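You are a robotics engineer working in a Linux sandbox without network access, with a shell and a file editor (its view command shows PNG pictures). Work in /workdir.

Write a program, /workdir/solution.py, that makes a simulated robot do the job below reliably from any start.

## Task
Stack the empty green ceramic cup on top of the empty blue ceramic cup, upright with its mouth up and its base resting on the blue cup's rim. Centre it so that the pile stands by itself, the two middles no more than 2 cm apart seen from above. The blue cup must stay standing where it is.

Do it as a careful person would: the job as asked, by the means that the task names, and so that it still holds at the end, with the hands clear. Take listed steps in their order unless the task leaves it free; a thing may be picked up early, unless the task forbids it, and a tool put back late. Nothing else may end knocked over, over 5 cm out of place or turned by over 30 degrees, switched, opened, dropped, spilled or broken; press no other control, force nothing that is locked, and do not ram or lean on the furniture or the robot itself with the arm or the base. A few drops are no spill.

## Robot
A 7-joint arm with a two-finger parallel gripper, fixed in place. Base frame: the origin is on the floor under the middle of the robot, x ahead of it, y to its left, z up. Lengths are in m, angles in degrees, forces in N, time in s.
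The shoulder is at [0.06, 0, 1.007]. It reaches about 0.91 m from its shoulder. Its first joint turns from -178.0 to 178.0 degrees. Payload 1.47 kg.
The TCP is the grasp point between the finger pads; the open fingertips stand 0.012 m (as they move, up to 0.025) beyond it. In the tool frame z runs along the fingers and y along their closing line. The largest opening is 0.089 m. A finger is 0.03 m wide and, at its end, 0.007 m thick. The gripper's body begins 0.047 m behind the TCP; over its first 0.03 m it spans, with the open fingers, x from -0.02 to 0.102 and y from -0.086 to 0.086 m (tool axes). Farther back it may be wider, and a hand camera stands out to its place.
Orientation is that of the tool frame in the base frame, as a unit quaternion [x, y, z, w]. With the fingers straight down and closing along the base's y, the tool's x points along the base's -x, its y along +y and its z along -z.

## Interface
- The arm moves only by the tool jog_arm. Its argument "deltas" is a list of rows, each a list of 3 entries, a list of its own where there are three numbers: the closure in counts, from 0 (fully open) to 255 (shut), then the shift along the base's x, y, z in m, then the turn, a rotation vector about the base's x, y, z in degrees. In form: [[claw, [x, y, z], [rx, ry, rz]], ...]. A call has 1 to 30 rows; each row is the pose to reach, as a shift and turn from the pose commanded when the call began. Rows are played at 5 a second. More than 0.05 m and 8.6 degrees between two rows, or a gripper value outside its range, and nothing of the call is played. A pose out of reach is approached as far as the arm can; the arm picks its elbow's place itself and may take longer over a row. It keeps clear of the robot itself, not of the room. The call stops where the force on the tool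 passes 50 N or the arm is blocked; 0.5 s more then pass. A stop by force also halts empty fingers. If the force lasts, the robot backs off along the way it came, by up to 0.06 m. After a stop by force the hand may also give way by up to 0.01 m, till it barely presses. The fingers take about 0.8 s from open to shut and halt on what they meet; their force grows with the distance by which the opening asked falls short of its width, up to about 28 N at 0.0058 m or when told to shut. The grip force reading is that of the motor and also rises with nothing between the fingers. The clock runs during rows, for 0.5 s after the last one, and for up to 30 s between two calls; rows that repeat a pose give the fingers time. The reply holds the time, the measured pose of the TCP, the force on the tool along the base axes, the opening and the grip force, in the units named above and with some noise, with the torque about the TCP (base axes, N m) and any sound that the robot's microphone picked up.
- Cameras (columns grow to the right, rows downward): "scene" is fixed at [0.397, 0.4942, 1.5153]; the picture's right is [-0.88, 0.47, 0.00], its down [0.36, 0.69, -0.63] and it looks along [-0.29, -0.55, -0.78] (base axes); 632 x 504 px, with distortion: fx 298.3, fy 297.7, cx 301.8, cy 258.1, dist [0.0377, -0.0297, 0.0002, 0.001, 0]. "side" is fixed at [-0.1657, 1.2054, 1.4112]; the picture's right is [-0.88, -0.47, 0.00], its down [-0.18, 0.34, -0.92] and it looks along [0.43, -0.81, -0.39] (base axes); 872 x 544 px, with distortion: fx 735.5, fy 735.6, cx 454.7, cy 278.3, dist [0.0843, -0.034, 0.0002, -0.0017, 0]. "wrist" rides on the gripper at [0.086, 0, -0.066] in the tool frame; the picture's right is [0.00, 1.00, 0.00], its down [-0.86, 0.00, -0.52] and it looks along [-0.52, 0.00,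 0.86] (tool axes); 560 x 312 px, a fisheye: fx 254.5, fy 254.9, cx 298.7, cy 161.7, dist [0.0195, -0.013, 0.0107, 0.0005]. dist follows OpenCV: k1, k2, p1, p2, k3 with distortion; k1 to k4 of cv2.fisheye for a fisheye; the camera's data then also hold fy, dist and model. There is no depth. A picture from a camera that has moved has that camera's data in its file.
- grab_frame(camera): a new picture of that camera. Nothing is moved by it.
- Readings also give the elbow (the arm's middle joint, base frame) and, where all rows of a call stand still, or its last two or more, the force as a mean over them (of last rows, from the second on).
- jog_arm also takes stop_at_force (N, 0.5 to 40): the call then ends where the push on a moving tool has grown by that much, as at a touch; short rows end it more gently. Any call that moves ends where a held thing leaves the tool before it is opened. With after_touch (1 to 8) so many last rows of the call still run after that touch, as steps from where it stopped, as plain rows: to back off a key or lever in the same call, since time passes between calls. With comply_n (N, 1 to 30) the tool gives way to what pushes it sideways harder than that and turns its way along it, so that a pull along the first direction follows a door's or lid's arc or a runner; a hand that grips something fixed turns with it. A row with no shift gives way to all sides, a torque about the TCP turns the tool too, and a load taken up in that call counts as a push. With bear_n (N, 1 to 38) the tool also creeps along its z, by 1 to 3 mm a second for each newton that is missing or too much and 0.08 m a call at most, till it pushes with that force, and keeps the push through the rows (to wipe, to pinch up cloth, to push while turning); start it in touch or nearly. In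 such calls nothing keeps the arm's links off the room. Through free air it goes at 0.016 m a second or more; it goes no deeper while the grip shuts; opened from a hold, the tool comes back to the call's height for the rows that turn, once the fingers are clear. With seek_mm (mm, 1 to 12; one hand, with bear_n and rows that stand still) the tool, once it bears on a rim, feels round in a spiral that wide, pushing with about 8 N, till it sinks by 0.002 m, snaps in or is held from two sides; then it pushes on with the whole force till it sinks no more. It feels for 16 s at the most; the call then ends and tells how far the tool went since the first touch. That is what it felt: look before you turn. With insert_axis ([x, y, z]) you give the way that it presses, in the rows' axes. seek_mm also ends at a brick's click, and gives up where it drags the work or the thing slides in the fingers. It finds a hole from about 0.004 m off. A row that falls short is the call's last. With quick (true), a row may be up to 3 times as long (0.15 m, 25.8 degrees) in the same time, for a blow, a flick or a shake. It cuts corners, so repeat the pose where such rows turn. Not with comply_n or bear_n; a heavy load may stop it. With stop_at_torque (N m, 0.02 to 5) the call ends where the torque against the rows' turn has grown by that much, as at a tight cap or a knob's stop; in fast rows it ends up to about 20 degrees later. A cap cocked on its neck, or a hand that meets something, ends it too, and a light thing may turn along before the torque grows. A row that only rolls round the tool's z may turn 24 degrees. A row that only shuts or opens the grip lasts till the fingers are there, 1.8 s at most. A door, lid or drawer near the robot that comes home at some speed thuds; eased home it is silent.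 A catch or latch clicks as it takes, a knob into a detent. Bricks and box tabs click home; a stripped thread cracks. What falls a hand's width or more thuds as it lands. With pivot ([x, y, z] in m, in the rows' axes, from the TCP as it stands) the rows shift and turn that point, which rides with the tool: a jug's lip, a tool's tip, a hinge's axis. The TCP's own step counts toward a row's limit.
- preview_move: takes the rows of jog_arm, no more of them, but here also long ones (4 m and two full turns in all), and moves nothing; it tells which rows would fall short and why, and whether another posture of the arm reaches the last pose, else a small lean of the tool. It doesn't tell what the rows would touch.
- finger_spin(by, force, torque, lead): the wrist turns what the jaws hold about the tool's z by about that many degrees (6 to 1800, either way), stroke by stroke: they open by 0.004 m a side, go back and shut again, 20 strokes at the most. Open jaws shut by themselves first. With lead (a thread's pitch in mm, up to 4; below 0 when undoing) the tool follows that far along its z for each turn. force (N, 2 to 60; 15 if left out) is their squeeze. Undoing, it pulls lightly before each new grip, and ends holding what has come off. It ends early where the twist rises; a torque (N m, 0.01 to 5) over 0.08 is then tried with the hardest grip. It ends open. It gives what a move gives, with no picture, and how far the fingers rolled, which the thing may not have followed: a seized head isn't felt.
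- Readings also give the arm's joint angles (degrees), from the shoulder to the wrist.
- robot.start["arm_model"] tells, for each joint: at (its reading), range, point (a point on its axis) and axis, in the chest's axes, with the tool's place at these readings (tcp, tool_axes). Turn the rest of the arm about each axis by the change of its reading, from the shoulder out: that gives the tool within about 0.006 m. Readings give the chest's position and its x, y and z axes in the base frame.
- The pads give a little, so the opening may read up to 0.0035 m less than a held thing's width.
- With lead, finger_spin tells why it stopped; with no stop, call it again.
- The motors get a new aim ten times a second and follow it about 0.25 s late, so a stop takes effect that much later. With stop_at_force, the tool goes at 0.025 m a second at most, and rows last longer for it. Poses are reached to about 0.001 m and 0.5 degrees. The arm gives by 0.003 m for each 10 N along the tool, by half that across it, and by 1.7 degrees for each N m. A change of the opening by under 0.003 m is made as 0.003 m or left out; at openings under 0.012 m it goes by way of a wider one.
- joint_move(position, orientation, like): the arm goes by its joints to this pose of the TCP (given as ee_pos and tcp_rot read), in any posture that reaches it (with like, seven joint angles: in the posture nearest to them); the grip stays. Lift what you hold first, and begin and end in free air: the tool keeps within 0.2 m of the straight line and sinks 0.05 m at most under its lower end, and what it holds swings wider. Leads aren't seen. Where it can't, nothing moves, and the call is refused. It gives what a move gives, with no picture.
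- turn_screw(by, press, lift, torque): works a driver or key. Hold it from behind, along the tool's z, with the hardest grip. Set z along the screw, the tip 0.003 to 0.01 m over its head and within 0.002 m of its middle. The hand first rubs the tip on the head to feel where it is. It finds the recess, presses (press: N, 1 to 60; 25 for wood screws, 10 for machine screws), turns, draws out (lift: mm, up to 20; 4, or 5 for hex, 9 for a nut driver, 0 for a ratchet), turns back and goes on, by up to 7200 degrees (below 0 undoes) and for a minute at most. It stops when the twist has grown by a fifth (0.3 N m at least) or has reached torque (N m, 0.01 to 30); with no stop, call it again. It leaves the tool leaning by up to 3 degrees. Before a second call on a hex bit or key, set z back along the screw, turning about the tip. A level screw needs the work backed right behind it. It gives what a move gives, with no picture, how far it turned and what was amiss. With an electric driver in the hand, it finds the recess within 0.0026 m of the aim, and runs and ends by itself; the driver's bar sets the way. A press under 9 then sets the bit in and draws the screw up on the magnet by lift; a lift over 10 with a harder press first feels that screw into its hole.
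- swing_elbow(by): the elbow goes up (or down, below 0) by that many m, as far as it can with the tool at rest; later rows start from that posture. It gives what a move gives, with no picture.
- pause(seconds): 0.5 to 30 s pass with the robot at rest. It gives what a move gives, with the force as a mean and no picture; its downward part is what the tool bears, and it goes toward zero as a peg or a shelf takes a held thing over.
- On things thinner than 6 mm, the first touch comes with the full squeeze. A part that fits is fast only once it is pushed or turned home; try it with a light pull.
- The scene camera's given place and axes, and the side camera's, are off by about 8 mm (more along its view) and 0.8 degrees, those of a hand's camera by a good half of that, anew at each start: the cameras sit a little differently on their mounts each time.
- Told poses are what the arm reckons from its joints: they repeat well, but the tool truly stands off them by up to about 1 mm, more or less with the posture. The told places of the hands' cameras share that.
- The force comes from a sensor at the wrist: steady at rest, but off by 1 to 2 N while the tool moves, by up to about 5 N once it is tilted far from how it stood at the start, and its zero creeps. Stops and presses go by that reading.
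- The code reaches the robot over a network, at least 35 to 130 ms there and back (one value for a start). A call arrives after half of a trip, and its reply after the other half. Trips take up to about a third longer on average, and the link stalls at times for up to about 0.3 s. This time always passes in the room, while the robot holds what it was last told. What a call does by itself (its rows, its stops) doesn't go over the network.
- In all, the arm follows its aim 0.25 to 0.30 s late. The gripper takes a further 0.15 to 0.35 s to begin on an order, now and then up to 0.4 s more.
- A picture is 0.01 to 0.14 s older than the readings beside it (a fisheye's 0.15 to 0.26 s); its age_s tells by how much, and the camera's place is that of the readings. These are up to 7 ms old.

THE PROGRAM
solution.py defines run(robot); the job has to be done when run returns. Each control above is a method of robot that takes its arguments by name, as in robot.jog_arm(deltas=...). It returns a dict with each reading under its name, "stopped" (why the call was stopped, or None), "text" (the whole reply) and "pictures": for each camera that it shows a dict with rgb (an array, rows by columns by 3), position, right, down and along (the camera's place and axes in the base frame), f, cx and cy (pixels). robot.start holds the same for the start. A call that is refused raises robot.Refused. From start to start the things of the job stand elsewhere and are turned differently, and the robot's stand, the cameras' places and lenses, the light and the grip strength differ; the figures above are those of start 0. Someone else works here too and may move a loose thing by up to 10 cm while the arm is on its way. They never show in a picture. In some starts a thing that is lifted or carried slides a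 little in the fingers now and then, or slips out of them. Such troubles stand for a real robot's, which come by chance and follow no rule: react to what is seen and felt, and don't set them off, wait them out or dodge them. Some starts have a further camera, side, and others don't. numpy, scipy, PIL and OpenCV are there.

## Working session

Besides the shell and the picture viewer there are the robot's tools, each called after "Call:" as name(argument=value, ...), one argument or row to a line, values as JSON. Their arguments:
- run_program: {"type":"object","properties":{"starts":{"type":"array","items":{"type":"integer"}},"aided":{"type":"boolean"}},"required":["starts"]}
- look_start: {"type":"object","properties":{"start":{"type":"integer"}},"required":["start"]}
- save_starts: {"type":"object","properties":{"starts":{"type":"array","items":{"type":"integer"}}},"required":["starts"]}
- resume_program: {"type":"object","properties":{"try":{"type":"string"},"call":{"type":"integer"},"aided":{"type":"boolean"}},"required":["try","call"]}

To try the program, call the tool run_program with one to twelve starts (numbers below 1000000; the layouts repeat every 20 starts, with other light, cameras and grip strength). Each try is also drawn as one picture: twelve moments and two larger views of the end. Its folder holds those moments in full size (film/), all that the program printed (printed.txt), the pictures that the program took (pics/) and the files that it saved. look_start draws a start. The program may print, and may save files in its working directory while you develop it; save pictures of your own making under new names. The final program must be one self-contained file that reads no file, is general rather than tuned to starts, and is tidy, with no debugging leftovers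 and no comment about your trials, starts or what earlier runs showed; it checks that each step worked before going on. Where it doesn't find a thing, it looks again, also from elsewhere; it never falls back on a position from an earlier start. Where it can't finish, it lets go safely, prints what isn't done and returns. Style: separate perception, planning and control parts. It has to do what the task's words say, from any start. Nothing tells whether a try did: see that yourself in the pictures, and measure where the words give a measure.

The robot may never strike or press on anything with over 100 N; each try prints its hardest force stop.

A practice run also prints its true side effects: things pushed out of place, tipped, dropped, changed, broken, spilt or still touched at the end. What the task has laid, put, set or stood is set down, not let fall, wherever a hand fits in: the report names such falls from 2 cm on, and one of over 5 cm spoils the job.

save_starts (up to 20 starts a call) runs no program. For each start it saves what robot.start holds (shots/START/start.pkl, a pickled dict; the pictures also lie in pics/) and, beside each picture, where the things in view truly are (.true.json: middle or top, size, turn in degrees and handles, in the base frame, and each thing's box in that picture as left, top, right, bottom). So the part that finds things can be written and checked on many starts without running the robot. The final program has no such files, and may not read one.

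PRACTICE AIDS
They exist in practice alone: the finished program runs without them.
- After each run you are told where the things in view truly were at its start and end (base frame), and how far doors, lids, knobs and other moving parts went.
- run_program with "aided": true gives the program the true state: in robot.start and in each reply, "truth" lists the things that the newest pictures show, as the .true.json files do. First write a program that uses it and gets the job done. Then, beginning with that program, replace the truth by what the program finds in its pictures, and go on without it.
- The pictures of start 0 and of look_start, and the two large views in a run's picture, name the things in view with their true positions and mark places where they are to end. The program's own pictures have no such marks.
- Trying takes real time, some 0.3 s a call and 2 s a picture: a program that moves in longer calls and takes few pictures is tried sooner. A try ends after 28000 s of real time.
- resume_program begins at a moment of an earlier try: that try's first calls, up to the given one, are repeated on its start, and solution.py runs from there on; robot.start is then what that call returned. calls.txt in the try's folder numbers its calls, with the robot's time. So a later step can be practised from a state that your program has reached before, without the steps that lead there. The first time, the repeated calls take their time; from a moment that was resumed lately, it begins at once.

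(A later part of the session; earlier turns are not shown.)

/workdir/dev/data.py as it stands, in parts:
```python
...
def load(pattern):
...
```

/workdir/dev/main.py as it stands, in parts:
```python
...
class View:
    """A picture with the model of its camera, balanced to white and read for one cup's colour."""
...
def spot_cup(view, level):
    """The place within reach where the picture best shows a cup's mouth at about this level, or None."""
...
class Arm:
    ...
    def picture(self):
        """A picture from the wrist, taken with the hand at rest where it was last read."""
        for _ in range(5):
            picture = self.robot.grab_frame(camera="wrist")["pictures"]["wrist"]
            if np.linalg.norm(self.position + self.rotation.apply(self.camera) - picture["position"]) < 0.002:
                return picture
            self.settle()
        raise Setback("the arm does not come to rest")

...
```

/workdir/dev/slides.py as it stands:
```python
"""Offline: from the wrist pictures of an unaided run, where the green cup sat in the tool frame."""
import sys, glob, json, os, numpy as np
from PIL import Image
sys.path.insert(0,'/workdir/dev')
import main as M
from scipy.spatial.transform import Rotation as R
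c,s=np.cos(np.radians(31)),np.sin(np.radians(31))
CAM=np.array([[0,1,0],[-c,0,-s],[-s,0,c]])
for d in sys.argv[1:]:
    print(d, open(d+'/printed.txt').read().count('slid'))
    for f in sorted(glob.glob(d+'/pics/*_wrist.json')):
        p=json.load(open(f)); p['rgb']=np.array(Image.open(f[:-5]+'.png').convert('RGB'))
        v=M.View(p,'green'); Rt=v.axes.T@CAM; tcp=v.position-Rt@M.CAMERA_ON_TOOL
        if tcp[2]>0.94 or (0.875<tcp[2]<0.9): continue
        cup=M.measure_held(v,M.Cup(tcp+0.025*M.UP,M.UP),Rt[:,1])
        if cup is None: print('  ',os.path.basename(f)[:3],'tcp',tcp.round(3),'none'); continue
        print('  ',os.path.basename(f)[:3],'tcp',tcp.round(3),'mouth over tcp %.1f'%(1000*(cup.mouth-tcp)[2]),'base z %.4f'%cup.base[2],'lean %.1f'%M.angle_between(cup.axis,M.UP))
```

Call:
run_program(
  starts=[21230,32351,43472,54593,65614,76735,87856,98977,109098,210119],
)

```text
start 21230: the program ran to its end; ended at 63 s after 42 calls; force stops 0; side effects: none; picture: runs/017_start21230/film.png
truly, at the start (base frame, m): pencil pot middle [0.32, 0.507, 0.802], turned -44.0 degrees; paint brush pot middle [0.765, 0.104, 0.802], turned -165.0 degrees
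truly, at the end (base frame, m): pencil pot middle [0.765, 0.104, 0.887], turned -74.0 degrees; paint brush pot middle [0.765, 0.104, 0.802], turned -165.0 degrees; press screw middle [1.043, 0.16, 1.0], turned to 0.0 degrees (shut 0.0, open 1800.0); backing card middle [0.855, 0.311, 0.761], turned -41.0 degrees; press yoke middle [1.054, 0.17, 0.87], slid to 0.0 (shut 0.0, open 0.06)
truly, parts that move: board clip turns from 0 (shut) to 28 (open) degrees: -0 at the start, -0 to -0 on the way, -0 at the end; press platen slides from 0 (shut) to 14 (open) mm: -0 at the start, -0 to -0 on the way, -0 at the end; press yoke slides from 0 (shut) to 60 (open) mm: 0 at the start, 0 to 0 on the way, 0 at the end; press screw turns from 0 (shut) to 1800 (open) degrees: 0 at the start, 0 to 0 on the way, 0 at the end
Done: the green cup stands on the blue cup, 0.3 mm off its middle.

start 32351: the program ran to its end; ended at 73 s after 48 calls; force stops 0; side effects: none; picture: runs/017_start32351/film.png
truly, at the start (base frame, m): pencil pot middle [0.341, 0.407, 0.802], turned 174.0 degrees; paint brush pot middle [0.699, 0.319, 0.802], turned 99.0 degrees
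truly, at the end (base frame, m): pencil pot middle [0.7, 0.32, 0.887], turned 162.0 degrees; paint brush pot middle [0.699, 0.319, 0.802], turned 99.0 degrees; press-out ring middle [0.656, 0.458, 0.775], turned -45.0 degrees; backing card middle [0.855, 0.311, 0.761], turned -41.0 degrees; glue jar lid middle [0.891, 0.488, 0.817], turned -35.0 degrees
truly, parts that move: board clip turns from 0 (shut) to 28 (open) degrees: -0 at the start, -0 to -0 on the way, -0 at the end; press screw turns from 0 (shut) to 1800 (open) degrees: 0 at the start, 0 to 0 on the way, 0 at the end; press yoke slides from 0 (shut) to 60 (open) mm: 0 at the start, 0 to 0 on the way, 0 at the end; press platen slides from 0 (shut) to 14 (open) mm: -0 at the start, -0 to -0 on the way, -0 at the end; glue gun trigger turns from 0 (shut) to 16 (open) degrees: -0 at the start, -0 to -0 on the way, -0 at the end; hot-melt stick slides from 0 (shut) to 64 (open) mm: 0 at the start, 0 to 0 on the way, 0 at the end; glue gun switch slides from 0 (shut) to 7 (open) mm: 0 at the start, 0 to 0 on the way, 0 at the end
Setback: the green cup is not seen standing where it was.
Done: the green cup stands on the blue cup, 0.6 mm off its middle.

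start 43472: the program ran to its end; ended at 73 s after 45 calls; force stops 0; side effects: none; picture: runs/017_start43472/film.png
truly, at the start (base frame, m): pencil pot middle [0.353, 0.514, 0.802], turned -64.0 degrees; paint brush pot middle [0.413, 0.249, 0.802], turned 51.0 degrees; press-out ring middle [0.585, 0.458, 0.775], turned -45.0 degrees
truly, at the end (base frame, m): pencil pot middle [0.413, 0.25, 0.887], turned -78.0 degrees; paint brush pot middle [0.413, 0.249, 0.802], turned 51.0 degrees; press-out ring middle [0.585, 0.458, 0.775], turned -45.0 degrees
truly, parts that move: board clip turns from 0 (shut) to 28 (open) degrees: -0 at the start, -0 to -0 on the way, -0 at the end
Setback: the green cup has moved.
Done: the green cup stands on the blue cup, 0.5 mm off its middle.

start 54593: the program ran to its end; ended at 54 s after 34 calls; force stops 0; side effects: none; picture: runs/017_start54593/film.png
truly, at the start (base frame, m): pencil pot middle [0.322, 0.4, 0.802], turned -65.0 degrees; paint brush pot middle [0.499, 0.21, 0.802], turned -95.0 degrees
truly, at the end (base frame, m): pencil pot middle [0.499, 0.21, 0.887], turned -96.0 degrees; paint brush pot middle [0.499, 0.21, 0.802], turned -95.0 degrees
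truly, parts that move: board clip turns from 0 (shut) to 28 (open) degrees: -0 at the start, -0 to -0 on the way, -0 at the end
Done: the green cup stands on the blue cup, 0.7 mm off its middle.

start 65614: the program ran to its end; ended at 145 s after 97 calls; force stops 0; side effects: none; picture: runs/017_start65614/film.png
truly, at the start (base frame, m): pencil pot middle [0.413, 0.339, 0.802], turned -124.0 degrees; paint brush pot middle [0.662, 0.272, 0.802], turned 27.0 degrees; press-out ring middle [0.621, 0.494, 0.775], turned -45.0 degrees
truly, at the end (base frame, m): pencil pot middle [0.661, 0.272, 0.887], turned -143.0 degrees; paint brush pot middle [0.662, 0.272, 0.802], turned 27.0 degrees; press-out ring middle [0.621, 0.494, 0.775], turned -45.0 degrees; backing card middle [0.82, 0.346, 0.761], turned -41.0 degrees
truly, parts that move: press platen slides from 0 (shut) to 14 (open) mm: -0 at the start, -0 to -0 on the way, -0 at the end; press yoke slides from 0 (shut) to 60 (open) mm: 0 at the start, 0 to 0 on the way, 0 at the end; press screw turns from 0 (shut) to 1800 (open) degrees: 0 at the start, 0 to 0 on the way, 0 at the end
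Setback: the green cup sits in the fingers in an unknown way.
Setback: the green cup has slid too far in the fingers.
Setback: a move ended early (stopped in row 6: the held thing left the tool; the commanded pose is now the measured one).
Done: the green cup stands on the blue cup, 0.8 mm off its middle.

start 76735: the program ran to its end; ended at 61 s after 40 calls; force stops 0; side effects: none; picture: runs/017_start76735/film.png
truly, at the start (base frame, m): pencil pot middle [0.318, 0.573, 0.802], turned -145.0 degrees; paint brush pot middle [0.698, 0.179, 0.802], turned -38.0 degrees; press-out ring middle [0.621, 0.494, 0.775], turned -45.0 degrees
truly, at the end (base frame, m): pencil pot middle [0.698, 0.18, 0.887], turned 166.0 degrees; paint brush pot middle [0.698, 0.179, 0.802], turned -38.0 degrees; backing card middle [0.82, 0.346, 0.761], turned -41.0 degrees; press screw middle [1.008, 0.195, 1.0], turned to 0.0 degrees (shut 0.0, open 1800.0); press-out ring middle [0.621, 0.494, 0.775], turned -45.0 degrees
truly, parts that move: board clip turns from 0 (shut) to 28 (open) degrees: -0 at the start, -0 to -0 on the way, -0 at the end; press platen slides from 0 (shut) to 14 (open) mm: -0 at the start, -0 to -0 on the way, -0 at the end; press yoke slides from 0 (shut) to 60 (open) mm: 0 at the start, 0 to 0 on the way, 0 at the end; press screw turns from 0 (shut) to 1800 (open) degrees: 0 at the start, 0 to 0 on the way, 0 at the end
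Done: the green cup stands on the blue cup, 0.2 mm off its middle.

start 87856: the program ran to its end; ended at 59 s after 38 calls; force stops 0; side effects: none; picture: runs/017_start87856/film.png
truly, at the start (base frame, m): pencil pot middle [0.3, 0.522, 0.802], turned 123.0 degrees; paint brush pot middle [0.627, 0.161, 0.802], turned -41.0 degrees; press-out ring middle [0.585, 0.458, 0.775], turned -45.0 degrees
truly, at the end (base frame, m): pencil pot middle [0.627, 0.161, 0.887], turned 74.0 degrees; paint brush pot middle [0.627, 0.161, 0.802], turned -41.0 degrees; press-out ring middle [0.585, 0.458, 0.775], turned -45.0 degrees; backing card middle [0.785, 0.311, 0.761], turned -41.0 degrees
truly, parts that move: board clip turns from 0 (shut) to 28 (open) degrees: -0 at the start, -0 to -0 on the way, -0 at the end; press platen slides from 0 (shut) to 14 (open) mm: -0 at the start, -0 to -0 on the way, -0 at the end; press yoke slides from 0 (shut) to 60 (open) mm: 0 at the start, 0 to 0 on the way, 0 at the end; press screw turns from 0 (shut) to 1800 (open) degrees: 0 at the start, 0 to 0 on the way, 0 at the end
Done: the green cup stands on the blue cup, 0.3 mm off its middle.

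start 98977: the program ran to its end; ended at 50 s after 32 calls; force stops 0; side effects: none; picture: runs/017_start98977/film.png
truly, at the start (base frame, m): pencil pot middle [0.526, 0.352, 0.802], turned 164.0 degrees; paint brush pot middle [0.433, 0.297, 0.802], turned 67.0 degrees; press-out ring middle [0.621, 0.494, 0.775], turned -45.0 degrees
truly, at the end (base frame, m): pencil pot middle [0.433, 0.297, 0.887], turned 165.0 degrees; paint brush pot middle [0.433, 0.297, 0.802], turned 67.0 degrees; press-out ring middle [0.621, 0.494, 0.775], turned -45.0 degrees
Done: the green cup stands on the blue cup, 0.3 mm off its middle.

start 109098: the program ran to its end; ended at 51 s after 34 calls; force stops 0; side effects: none; picture: runs/017_start109098/film.png
truly, at the start (base frame, m): pencil pot middle [0.31, 0.542, 0.802], turned -178.0 degrees; paint brush pot middle [0.445, 0.386, 0.802], turned 0.0 degrees
truly, at the end (base frame, m): pencil pot middle [0.445, 0.388, 0.887], turned 163.0 degrees; paint brush pot middle [0.445, 0.386, 0.802], turned 0.0 degrees; press-out ring middle [0.585, 0.529, 0.775], turned -45.0 degrees
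truly, parts that move: board clip turns from 0 (shut) to 28 (open) degrees: -0 at the start, -0 to -0 on the way, -0 at the end
Done: the green cup stands on the blue cup, 0.1 mm off its middle.

start 210119: the program ran to its end; ended at 49 s after 32 calls; force stops 0; side effects: none; picture: runs/017_start210119/film.png
truly, at the start (base frame, m): pencil pot middle [0.558, 0.265, 0.802], turned 81.0 degrees; paint brush pot middle [0.607, 0.353, 0.802], turned 59.0 degrees
truly, at the end (base frame, m): pencil pot middle [0.607, 0.353, 0.887], turned 85.0 degrees; paint brush pot middle [0.607, 0.353, 0.802], turned 59.0 degrees; press-out ring middle [0.656, 0.458, 0.775], turned -45.0 degrees; backing card middle [0.855, 0.311, 0.761], turned -41.0 degrees
Done: the green cup stands on the blue cup, 0.6 mm off its middle.
```

View /workdir/runs/017_start65614/film.png

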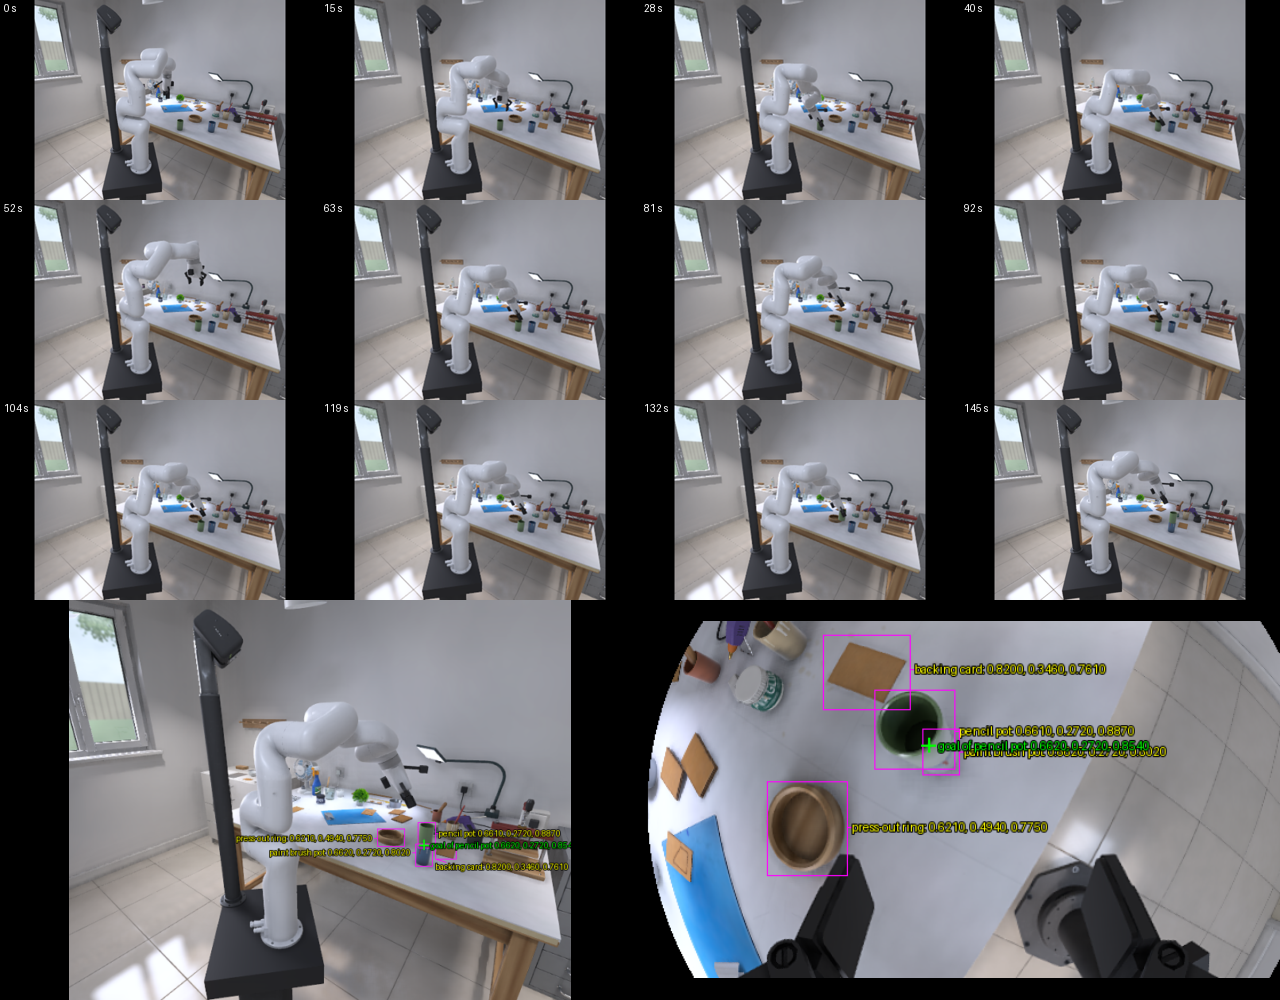

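```bash
cd /workdir; python3 dev/margin.py 'runs/016*' 'runs/017*' | cut -c1-230; python3 dev/slides.py runs/017_start65614; paste -sd'|' runs/017_start65614/calls.txt | sed 's/jog_arm/j/g;s/grab_frame/P/g;s/ s / /g'; ls runs/017_start65614/pics | grep png | tr '\n' ' '
python3 - <<'E'
import sys,glob,json,numpy as np
from PIL import Image
sys.path.insert(0,'/workdir/dev')
import main as M
for d in ('runs/015_start112','runs/017_start32351'):
    print('\n',d)
    for f in sorted(glob.glob(d+'/pics/*_wrist.json'))[:13]:
        p=json.load(open(f)); p['rgb']=np.array(Image.open(f[:-5]+'.png').convert('RGB'))
        s=M.spot_cup(M.View(p,'green'),0.845); print('  ',f[-14:-11],'camera',np.round(p['position'],3),'green',None if s is None else s.round(3))
E
```

```text
runs/016_start10109 n 9 support min 0.76 (023) median 0.83 camera off along closing line 2.7 mm | mouth over tcp [22, 22, 21, 21, 21, 21, 21, 21, 21]
runs/016_start1220 n 9 support min 0.76 (021) median 0.80 camera off along closing line -1.6 mm | mouth over tcp [28, 28, 28, 28, 29, 28, 28, 28, 28]
runs/016_start2341 n 8 support min 0.82 (031) median 0.84 camera off along closing line -0.1 mm | mouth over tcp [24, 23, 24, 24, 24, 24, 24, 23]
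runs/016_start3462 n 9 support min 0.76 (037) median 0.79 camera off along closing line -6.9 mm | mouth over tcp [28, 30, 29, 29, 28, 28, 28, 29, 28]
runs/016_start4583 n 8 support min 0.79 (023) median 0.81 camera off along closing line 2.1 mm | mouth over tcp [28, 28, 28, 29, 28, 29, 28, 28]
runs/016_start5604 n 10 support min 0.50 (035) median 0.78 camera off along closing line -2.5 mm | mouth over tcp [17, 17, 17, 17, 17, 16, 13, 11, 8, 8]
runs/016_start6725 n 8 support min 0.75 (028) median 0.82 camera off along closing line 0.5 mm | mouth over tcp [34, 36, 36, 36, 36, 36, 36, 36]
runs/016_start7846 n 11 support min 0.76 (021) median 0.77 camera off along closing line 0.1 mm | mouth over tcp [21, 22, 21, 22, 22, 21, 22, 22, 22, 22, 22]
runs/016_start8967 n 11 support min 0.70 (028) median 0.77 camera off along closing line 3.1 mm | mouth over tcp [28, 28, 28, 28, 30, 29, 29, 30, 29, 28, 29]
runs/016_start9088 n 11 support min 0.04 (007) median 0.80 camera off along closing line -0.1 mm | mouth over tcp [3, 14, 15, 15, 15, 15, 15, 15, 15, 15, 15]
runs/017_start109098 n 8 support min 0.71 (023) median 0.79 camera off along closing line -3.8 mm | mouth over tcp [23, 25, 25, 24, 24, 24, 24, 24]
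runs/017_start210119 n 7 support min 0.81 (033) median 0.85 camera off along closing line -4.1 mm | mouth over tcp [25, 25, 25, 25, 25, 25, 25]
runs/017_start21230 n 13 support min 0.04 (007) median 0.80 camera off along closing line -4.5 mm | mouth over tcp [8, 17, 17, 17, 17, 17, 17, 17, 17, 17, 17, 17, 17]
runs/017_start32351 n 10 support min 0.74 (041) median 0.77 camera off along closing line 2.2 mm | mouth over tcp [23, 24, 24, 24, 24, 24, 24, 24, 24, 24]
runs/017_start43472 n 9 support min 0.77 (047) median 0.80 camera off along closing line 1.0 mm | mouth over tcp [20, 20, 20, 20, 20, 20, 20, 20, 20]
runs/017_start54593 n 8 support min 0.75 (026) median 0.82 camera off along closing line -2.3 mm | mouth over tcp [23, 24, 24, 25, 24, 24, 24, 24]
runs/017_start65614 n 19 support min 0.56 (029) median 0.80 camera off along closing line -1.4 mm | mouth over tcp [26, 26, 26, 26, 11, 13, 25, 26, 5, 26, 26, 26, 26, 26, 26, 26, 26, 26, 26]
runs/017_start76735 n 11 support min 0.73 (043) median 0.78 camera off along closing line 1.1 mm | mouth over tcp [20, 21, 20, 20, 21, 17, 18, 17, 17, 17, 18]
runs/017_start87856 n 10 support min 0.78 (021) median 0.85 camera off along closing line 0.9 mm | mouth over tcp [18, 17, 17, 14, 14, 14, 14, 14, 14, 14]
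runs/017_start98977 n 7 support min 0.80 (033) median 0.83 camera off along closing line -1.2 mm | mouth over tcp [19, 19, 19, 20, 20, 20, 20]
runs/017_start65614 1
   019 tcp [0.413 0.339 0.822] mouth over tcp 26.0 base z 0.7627 lean 0.6
   021 tcp [0.413 0.339 0.822] mouth over tcp 26.0 base z 0.7630 lean 0.7
   023 tcp [0.413 0.34  0.842] mouth over tcp 26.0 base z 0.7828 lean 0.6
   026 tcp [0.499 0.32  0.842] mouth over tcp 25.8 base z 0.7825 lean 1.2
   028 tcp [0.583 0.3   0.842] mouth over tcp 12.4 base z 0.7742 lean 18.8
   029 tcp [0.583 0.3   0.842] mouth over tcp 13.2 base z 0.7757 lean 20.4
   053 tcp [0.56  0.305 0.823] mouth over tcp 25.4 base z 0.7631 lean 0.6
   056 tcp [0.56  0.305 0.822] mouth over tcp 26.4 base z 0.7630 lean 0.6
   058 tcp [0.56  0.305 0.843] mouth over tcp 4.6 base z 0.7628 lean 0.6
   077 tcp [0.56  0.305 0.821] mouth over tcp 26.4 base z 0.7629 lean 0.5
   080 tcp [0.56  0.305 0.822] mouth over tcp 26.4 base z 0.7631 lean 0.6
   082 tcp [0.559 0.304 0.841] mouth over tcp 26.3 base z 0.7827 lean 1.0
   084 tcp [0.58  0.297 0.842] mouth over tcp 26.4 base z 0.7834 lean 1.1
   102 tcp [0.58  0.297 0.822] mouth over tcp 25.6 base z 0.7626 lean 0.4
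   104 tcp [0.58  0.297 0.822] mouth over tcp 26.0 base z 0.7630 lean 0.6
   106 tcp [0.58  0.297 0.842] mouth over tcp 26.1 base z 0.7830 lean 1.0
   109 tcp [0.58  0.297 0.925] mouth over tcp 26.0 base z 0.8658 lean 0.4
   111 tcp [0.662 0.272 0.925] mouth over tcp 26.1 base z 0.8662 lean 1.3
   113 tcp [0.662 0.272 0.907] mouth over tcp 28.3 base z 0.8505 lean 1.2
1 3.7 joint_move|2 3.8 P|3 7.1 j|4 7.2 P|5 11.2 j|6 11.3 P|7 15.5 j|8 15.6 P|9 18.0 j|10 18.1 P|11 21.1 j|12 23.2 j|13 23.3 P|14 27.7 j|15 27.8 P|16 29.8 j|17 29.9 P|18 31.6 j|19 31.7 P|20 34.2 j|21 34.3 P|22 37.3 j|23 37.5 P|24 37.8 P|25 39.0 j|26 40.1 j|27 41.2 j|28 42.3 j|29 43.9 j|30 46.0 j|31 47.7 j|32 49.5 j|33 51.6 joint_move|34 51.7 P|35 53.8 joint_move|36 53.9 P|37 57.7 j|38 57.8 P|39 60.8 j|40 62.9 j|41 63.0 P|42 67.3 j|43 67.4 P|44 69.8 j|45 69.9 P|46 71.6 j|47 71.7 P|48 73.0 j|49 74.0 j|50 75.7 j|51 77.8 j|52 79.4 j|53 81.3 j|54 83.5 joint_move|55 83.6 P|56 86.6 j|57 86.7 P|58 89.7 j|59 91.8 j|60 91.9 P|61 96.2 j|62 96.3 P|63 98.7 j|64 98.8 P|65 100.4 j|66 100.5 P|67 102.2 j|68 102.3 P|69 104.3 j|70 105.4 j|71 107.5 j|72 109.5 j|73 110.8 j|74 112.9 joint_move|75 113.0 P|76 116.1 j|77 116.2 P|78 119.0 j|79 121.0 j|80 121.1 P|81 125.5 j|82 125.6 P|83 128.0 j|84 128.1 P|85 129.8 j|86 129.9 P|87 132.4 j|88 132.5 P|89 135.1 j|90 135.2 P|91 137.5 j|92 137.6 P|93 139.4 j|94 141.5 j|95 142.9 j|96 143.1 P|97 145.1 j
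000_scene.png 000_side.png 000_wrist.png 002_wrist.png 005_wrist.png 007_wrist.png 010_wrist.png 012_wrist.png 016_wrist.png 019_wrist.png 021_wrist.png 023_wrist.png 026_wrist.png 028_wrist.png 029_wrist.png 042_wrist.png 044_wrist.png 047_wrist.png 051_wrist.png 053_wrist.png 056_wrist.png 058_wrist.png 068_wrist.png 071_wrist.png 075_wrist.png 077_wrist.png 080_wrist.png 082_wrist.png 084_wrist.png 093_wrist.png 095_wrist.png 099_wrist.png 102_wrist.png 104_wrist.png 106_wrist.png 109_wrist.png 111_wrist.png 113_wrist.png 118_wrist.png 
 runs/015_start112
   000 camera [0.385 0.251 1.187] green [0.36  0.515 0.845]
   002 camera [0.378 0.37  1.265] green [0.35  0.51  0.845]
   005 camera [0.35  0.511 1.045] green [0.35  0.505 0.845]
   007 camera [0.351 0.508 1.044] green [0.355 0.51  0.845]
   010 camera [0.397 0.589 1.019] green [0.355 0.51  0.845]
   012 camera [0.35  0.51  1.046] green [0.35  0.51  0.845]
   016 camera [0.394 0.503 0.99 ] green None
   017 camera [0.394 0.503 0.99 ] green None
   022 camera [0.38  0.377 1.264] green [0.3   0.465 0.845]
   025 camera [0.306 0.469 1.044] green [0.305 0.465 0.845]
   029 camera [0.349 0.465 0.99 ] green [0.305 0.47  0.845]
   031 camera [0.349 0.465 0.92 ] green None
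   034 camera [0.349 0.465 0.92 ] green None

 runs/017_start32351
   000 camera [0.285 0.124 1.159] green [0.34  0.405 0.845]
   002 camera [0.52  0.361 1.265] green [0.34  0.405 0.845]
   005 camera [0.341 0.404 1.045] green [0.34  0.405 0.845]
   007 camera [0.343 0.407 1.043] green [0.34  0.405 0.845]
   010 camera [0.396 0.484 1.02 ] green [0.34  0.405 0.845]
   012 camera [0.34  0.405 1.045] green [0.34  0.405 0.845]
   016 camera [0.381 0.414 0.989] green None
   017 camera [0.381 0.414 0.989] green None
   022 camera [0.522 0.362 1.265] green [0.295 0.465 0.845]
   025 camera [0.294 0.466 1.044] green [0.295 0.465 0.845]
   029 camera [0.334 0.479 0.989] green [0.3   0.465 0.845]
   031 camera [0.334 0.479 0.922] green None
   034 camera [0.334 0.479 0.922] green None
```

```bash
cd /workdir; for d in runs/01[4-7]_*; do cmp -s solution.py $d/solution.py || echo "differs: $d"; done; ls -d runs/01[4-7]_* | wc -l; echo "done:"; grep -l '^Done' runs/01[4-7]_*/printed.txt | wc -l; echo "moved:"; grep -lE 'has moved|not seen standing' runs/01[4-7]_*/printed.txt | wc -l; echo "regrips:"; grep -lE 'slid|unknown way|left the tool' runs/01[4-7]_*/printed.txt | wc -l; echo "left the tool:"; grep -l 'left the tool' runs/01[4-7]_*/printed.txt; grep -n '#' solution.py; grep -nE 'open\(|pickle|truth|import os' solution.py; rm -rf __pycache__
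```

```text
40
done:
40
moved:
11
regrips:
7
left the tool:
runs/017_start65614/printed.txt
19:# The robot (m). The wrist is given as its distance behind the TCP and its offset from the tool's axis.
26:# The cups (m). The table's nominal height only guides the first search; the true one is measured.
30:# The circles that a cup shows from above, as (radius, depth below the mouth), and the weight of each.
36:# The handling (m, degrees).
37:APPROACH, HOVER, GRIP_DEPTH = 0.1, 0.045, 0.025  # the TCP over, over and under the green cup's mouth
38:TABLE_GAP, RIM_GAP = 0.02, 0.018  # under the carried cup
39:STAND_OFF = 0.085  # from the blue cup's middle to where the green one is raised
40:REGRIP_SLIDE, MAX_SLIDE, MAX_SWING = 0.01, 0.02, 8.0  # in the fingers: near the table, once raised, anywhere
82:# ======================================================================================= perception
335:# ========================================================================================= planning
431:    stops: list  # (place, height of the cup's base over the table, swivel), up to beside the blue rim
432:    refuges: np.ndarray  # places on the way where the cup can be stood down
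472:                  if abs(arrival - swivel) <= 60]  # keeps the blue cup in view from the last stop
497:# ========================================================================================== control
595:        self.mount = None  # the wrist camera's shift and turn from its told place
596:        self.level = NOMINAL_TABLE + CUP_HEIGHT  # of the mouth of a cup that stands on the table
597:        self.seen = {}  # where each cup's mouth was seen last
599:        self.held = None  # the green cup in the tool frame
600:        self.rim = None  # the middle of the blue cup's rim, measured from close by
817:            arm.grip(SHUT)  # lets fingers that have lost the cup close fully
```

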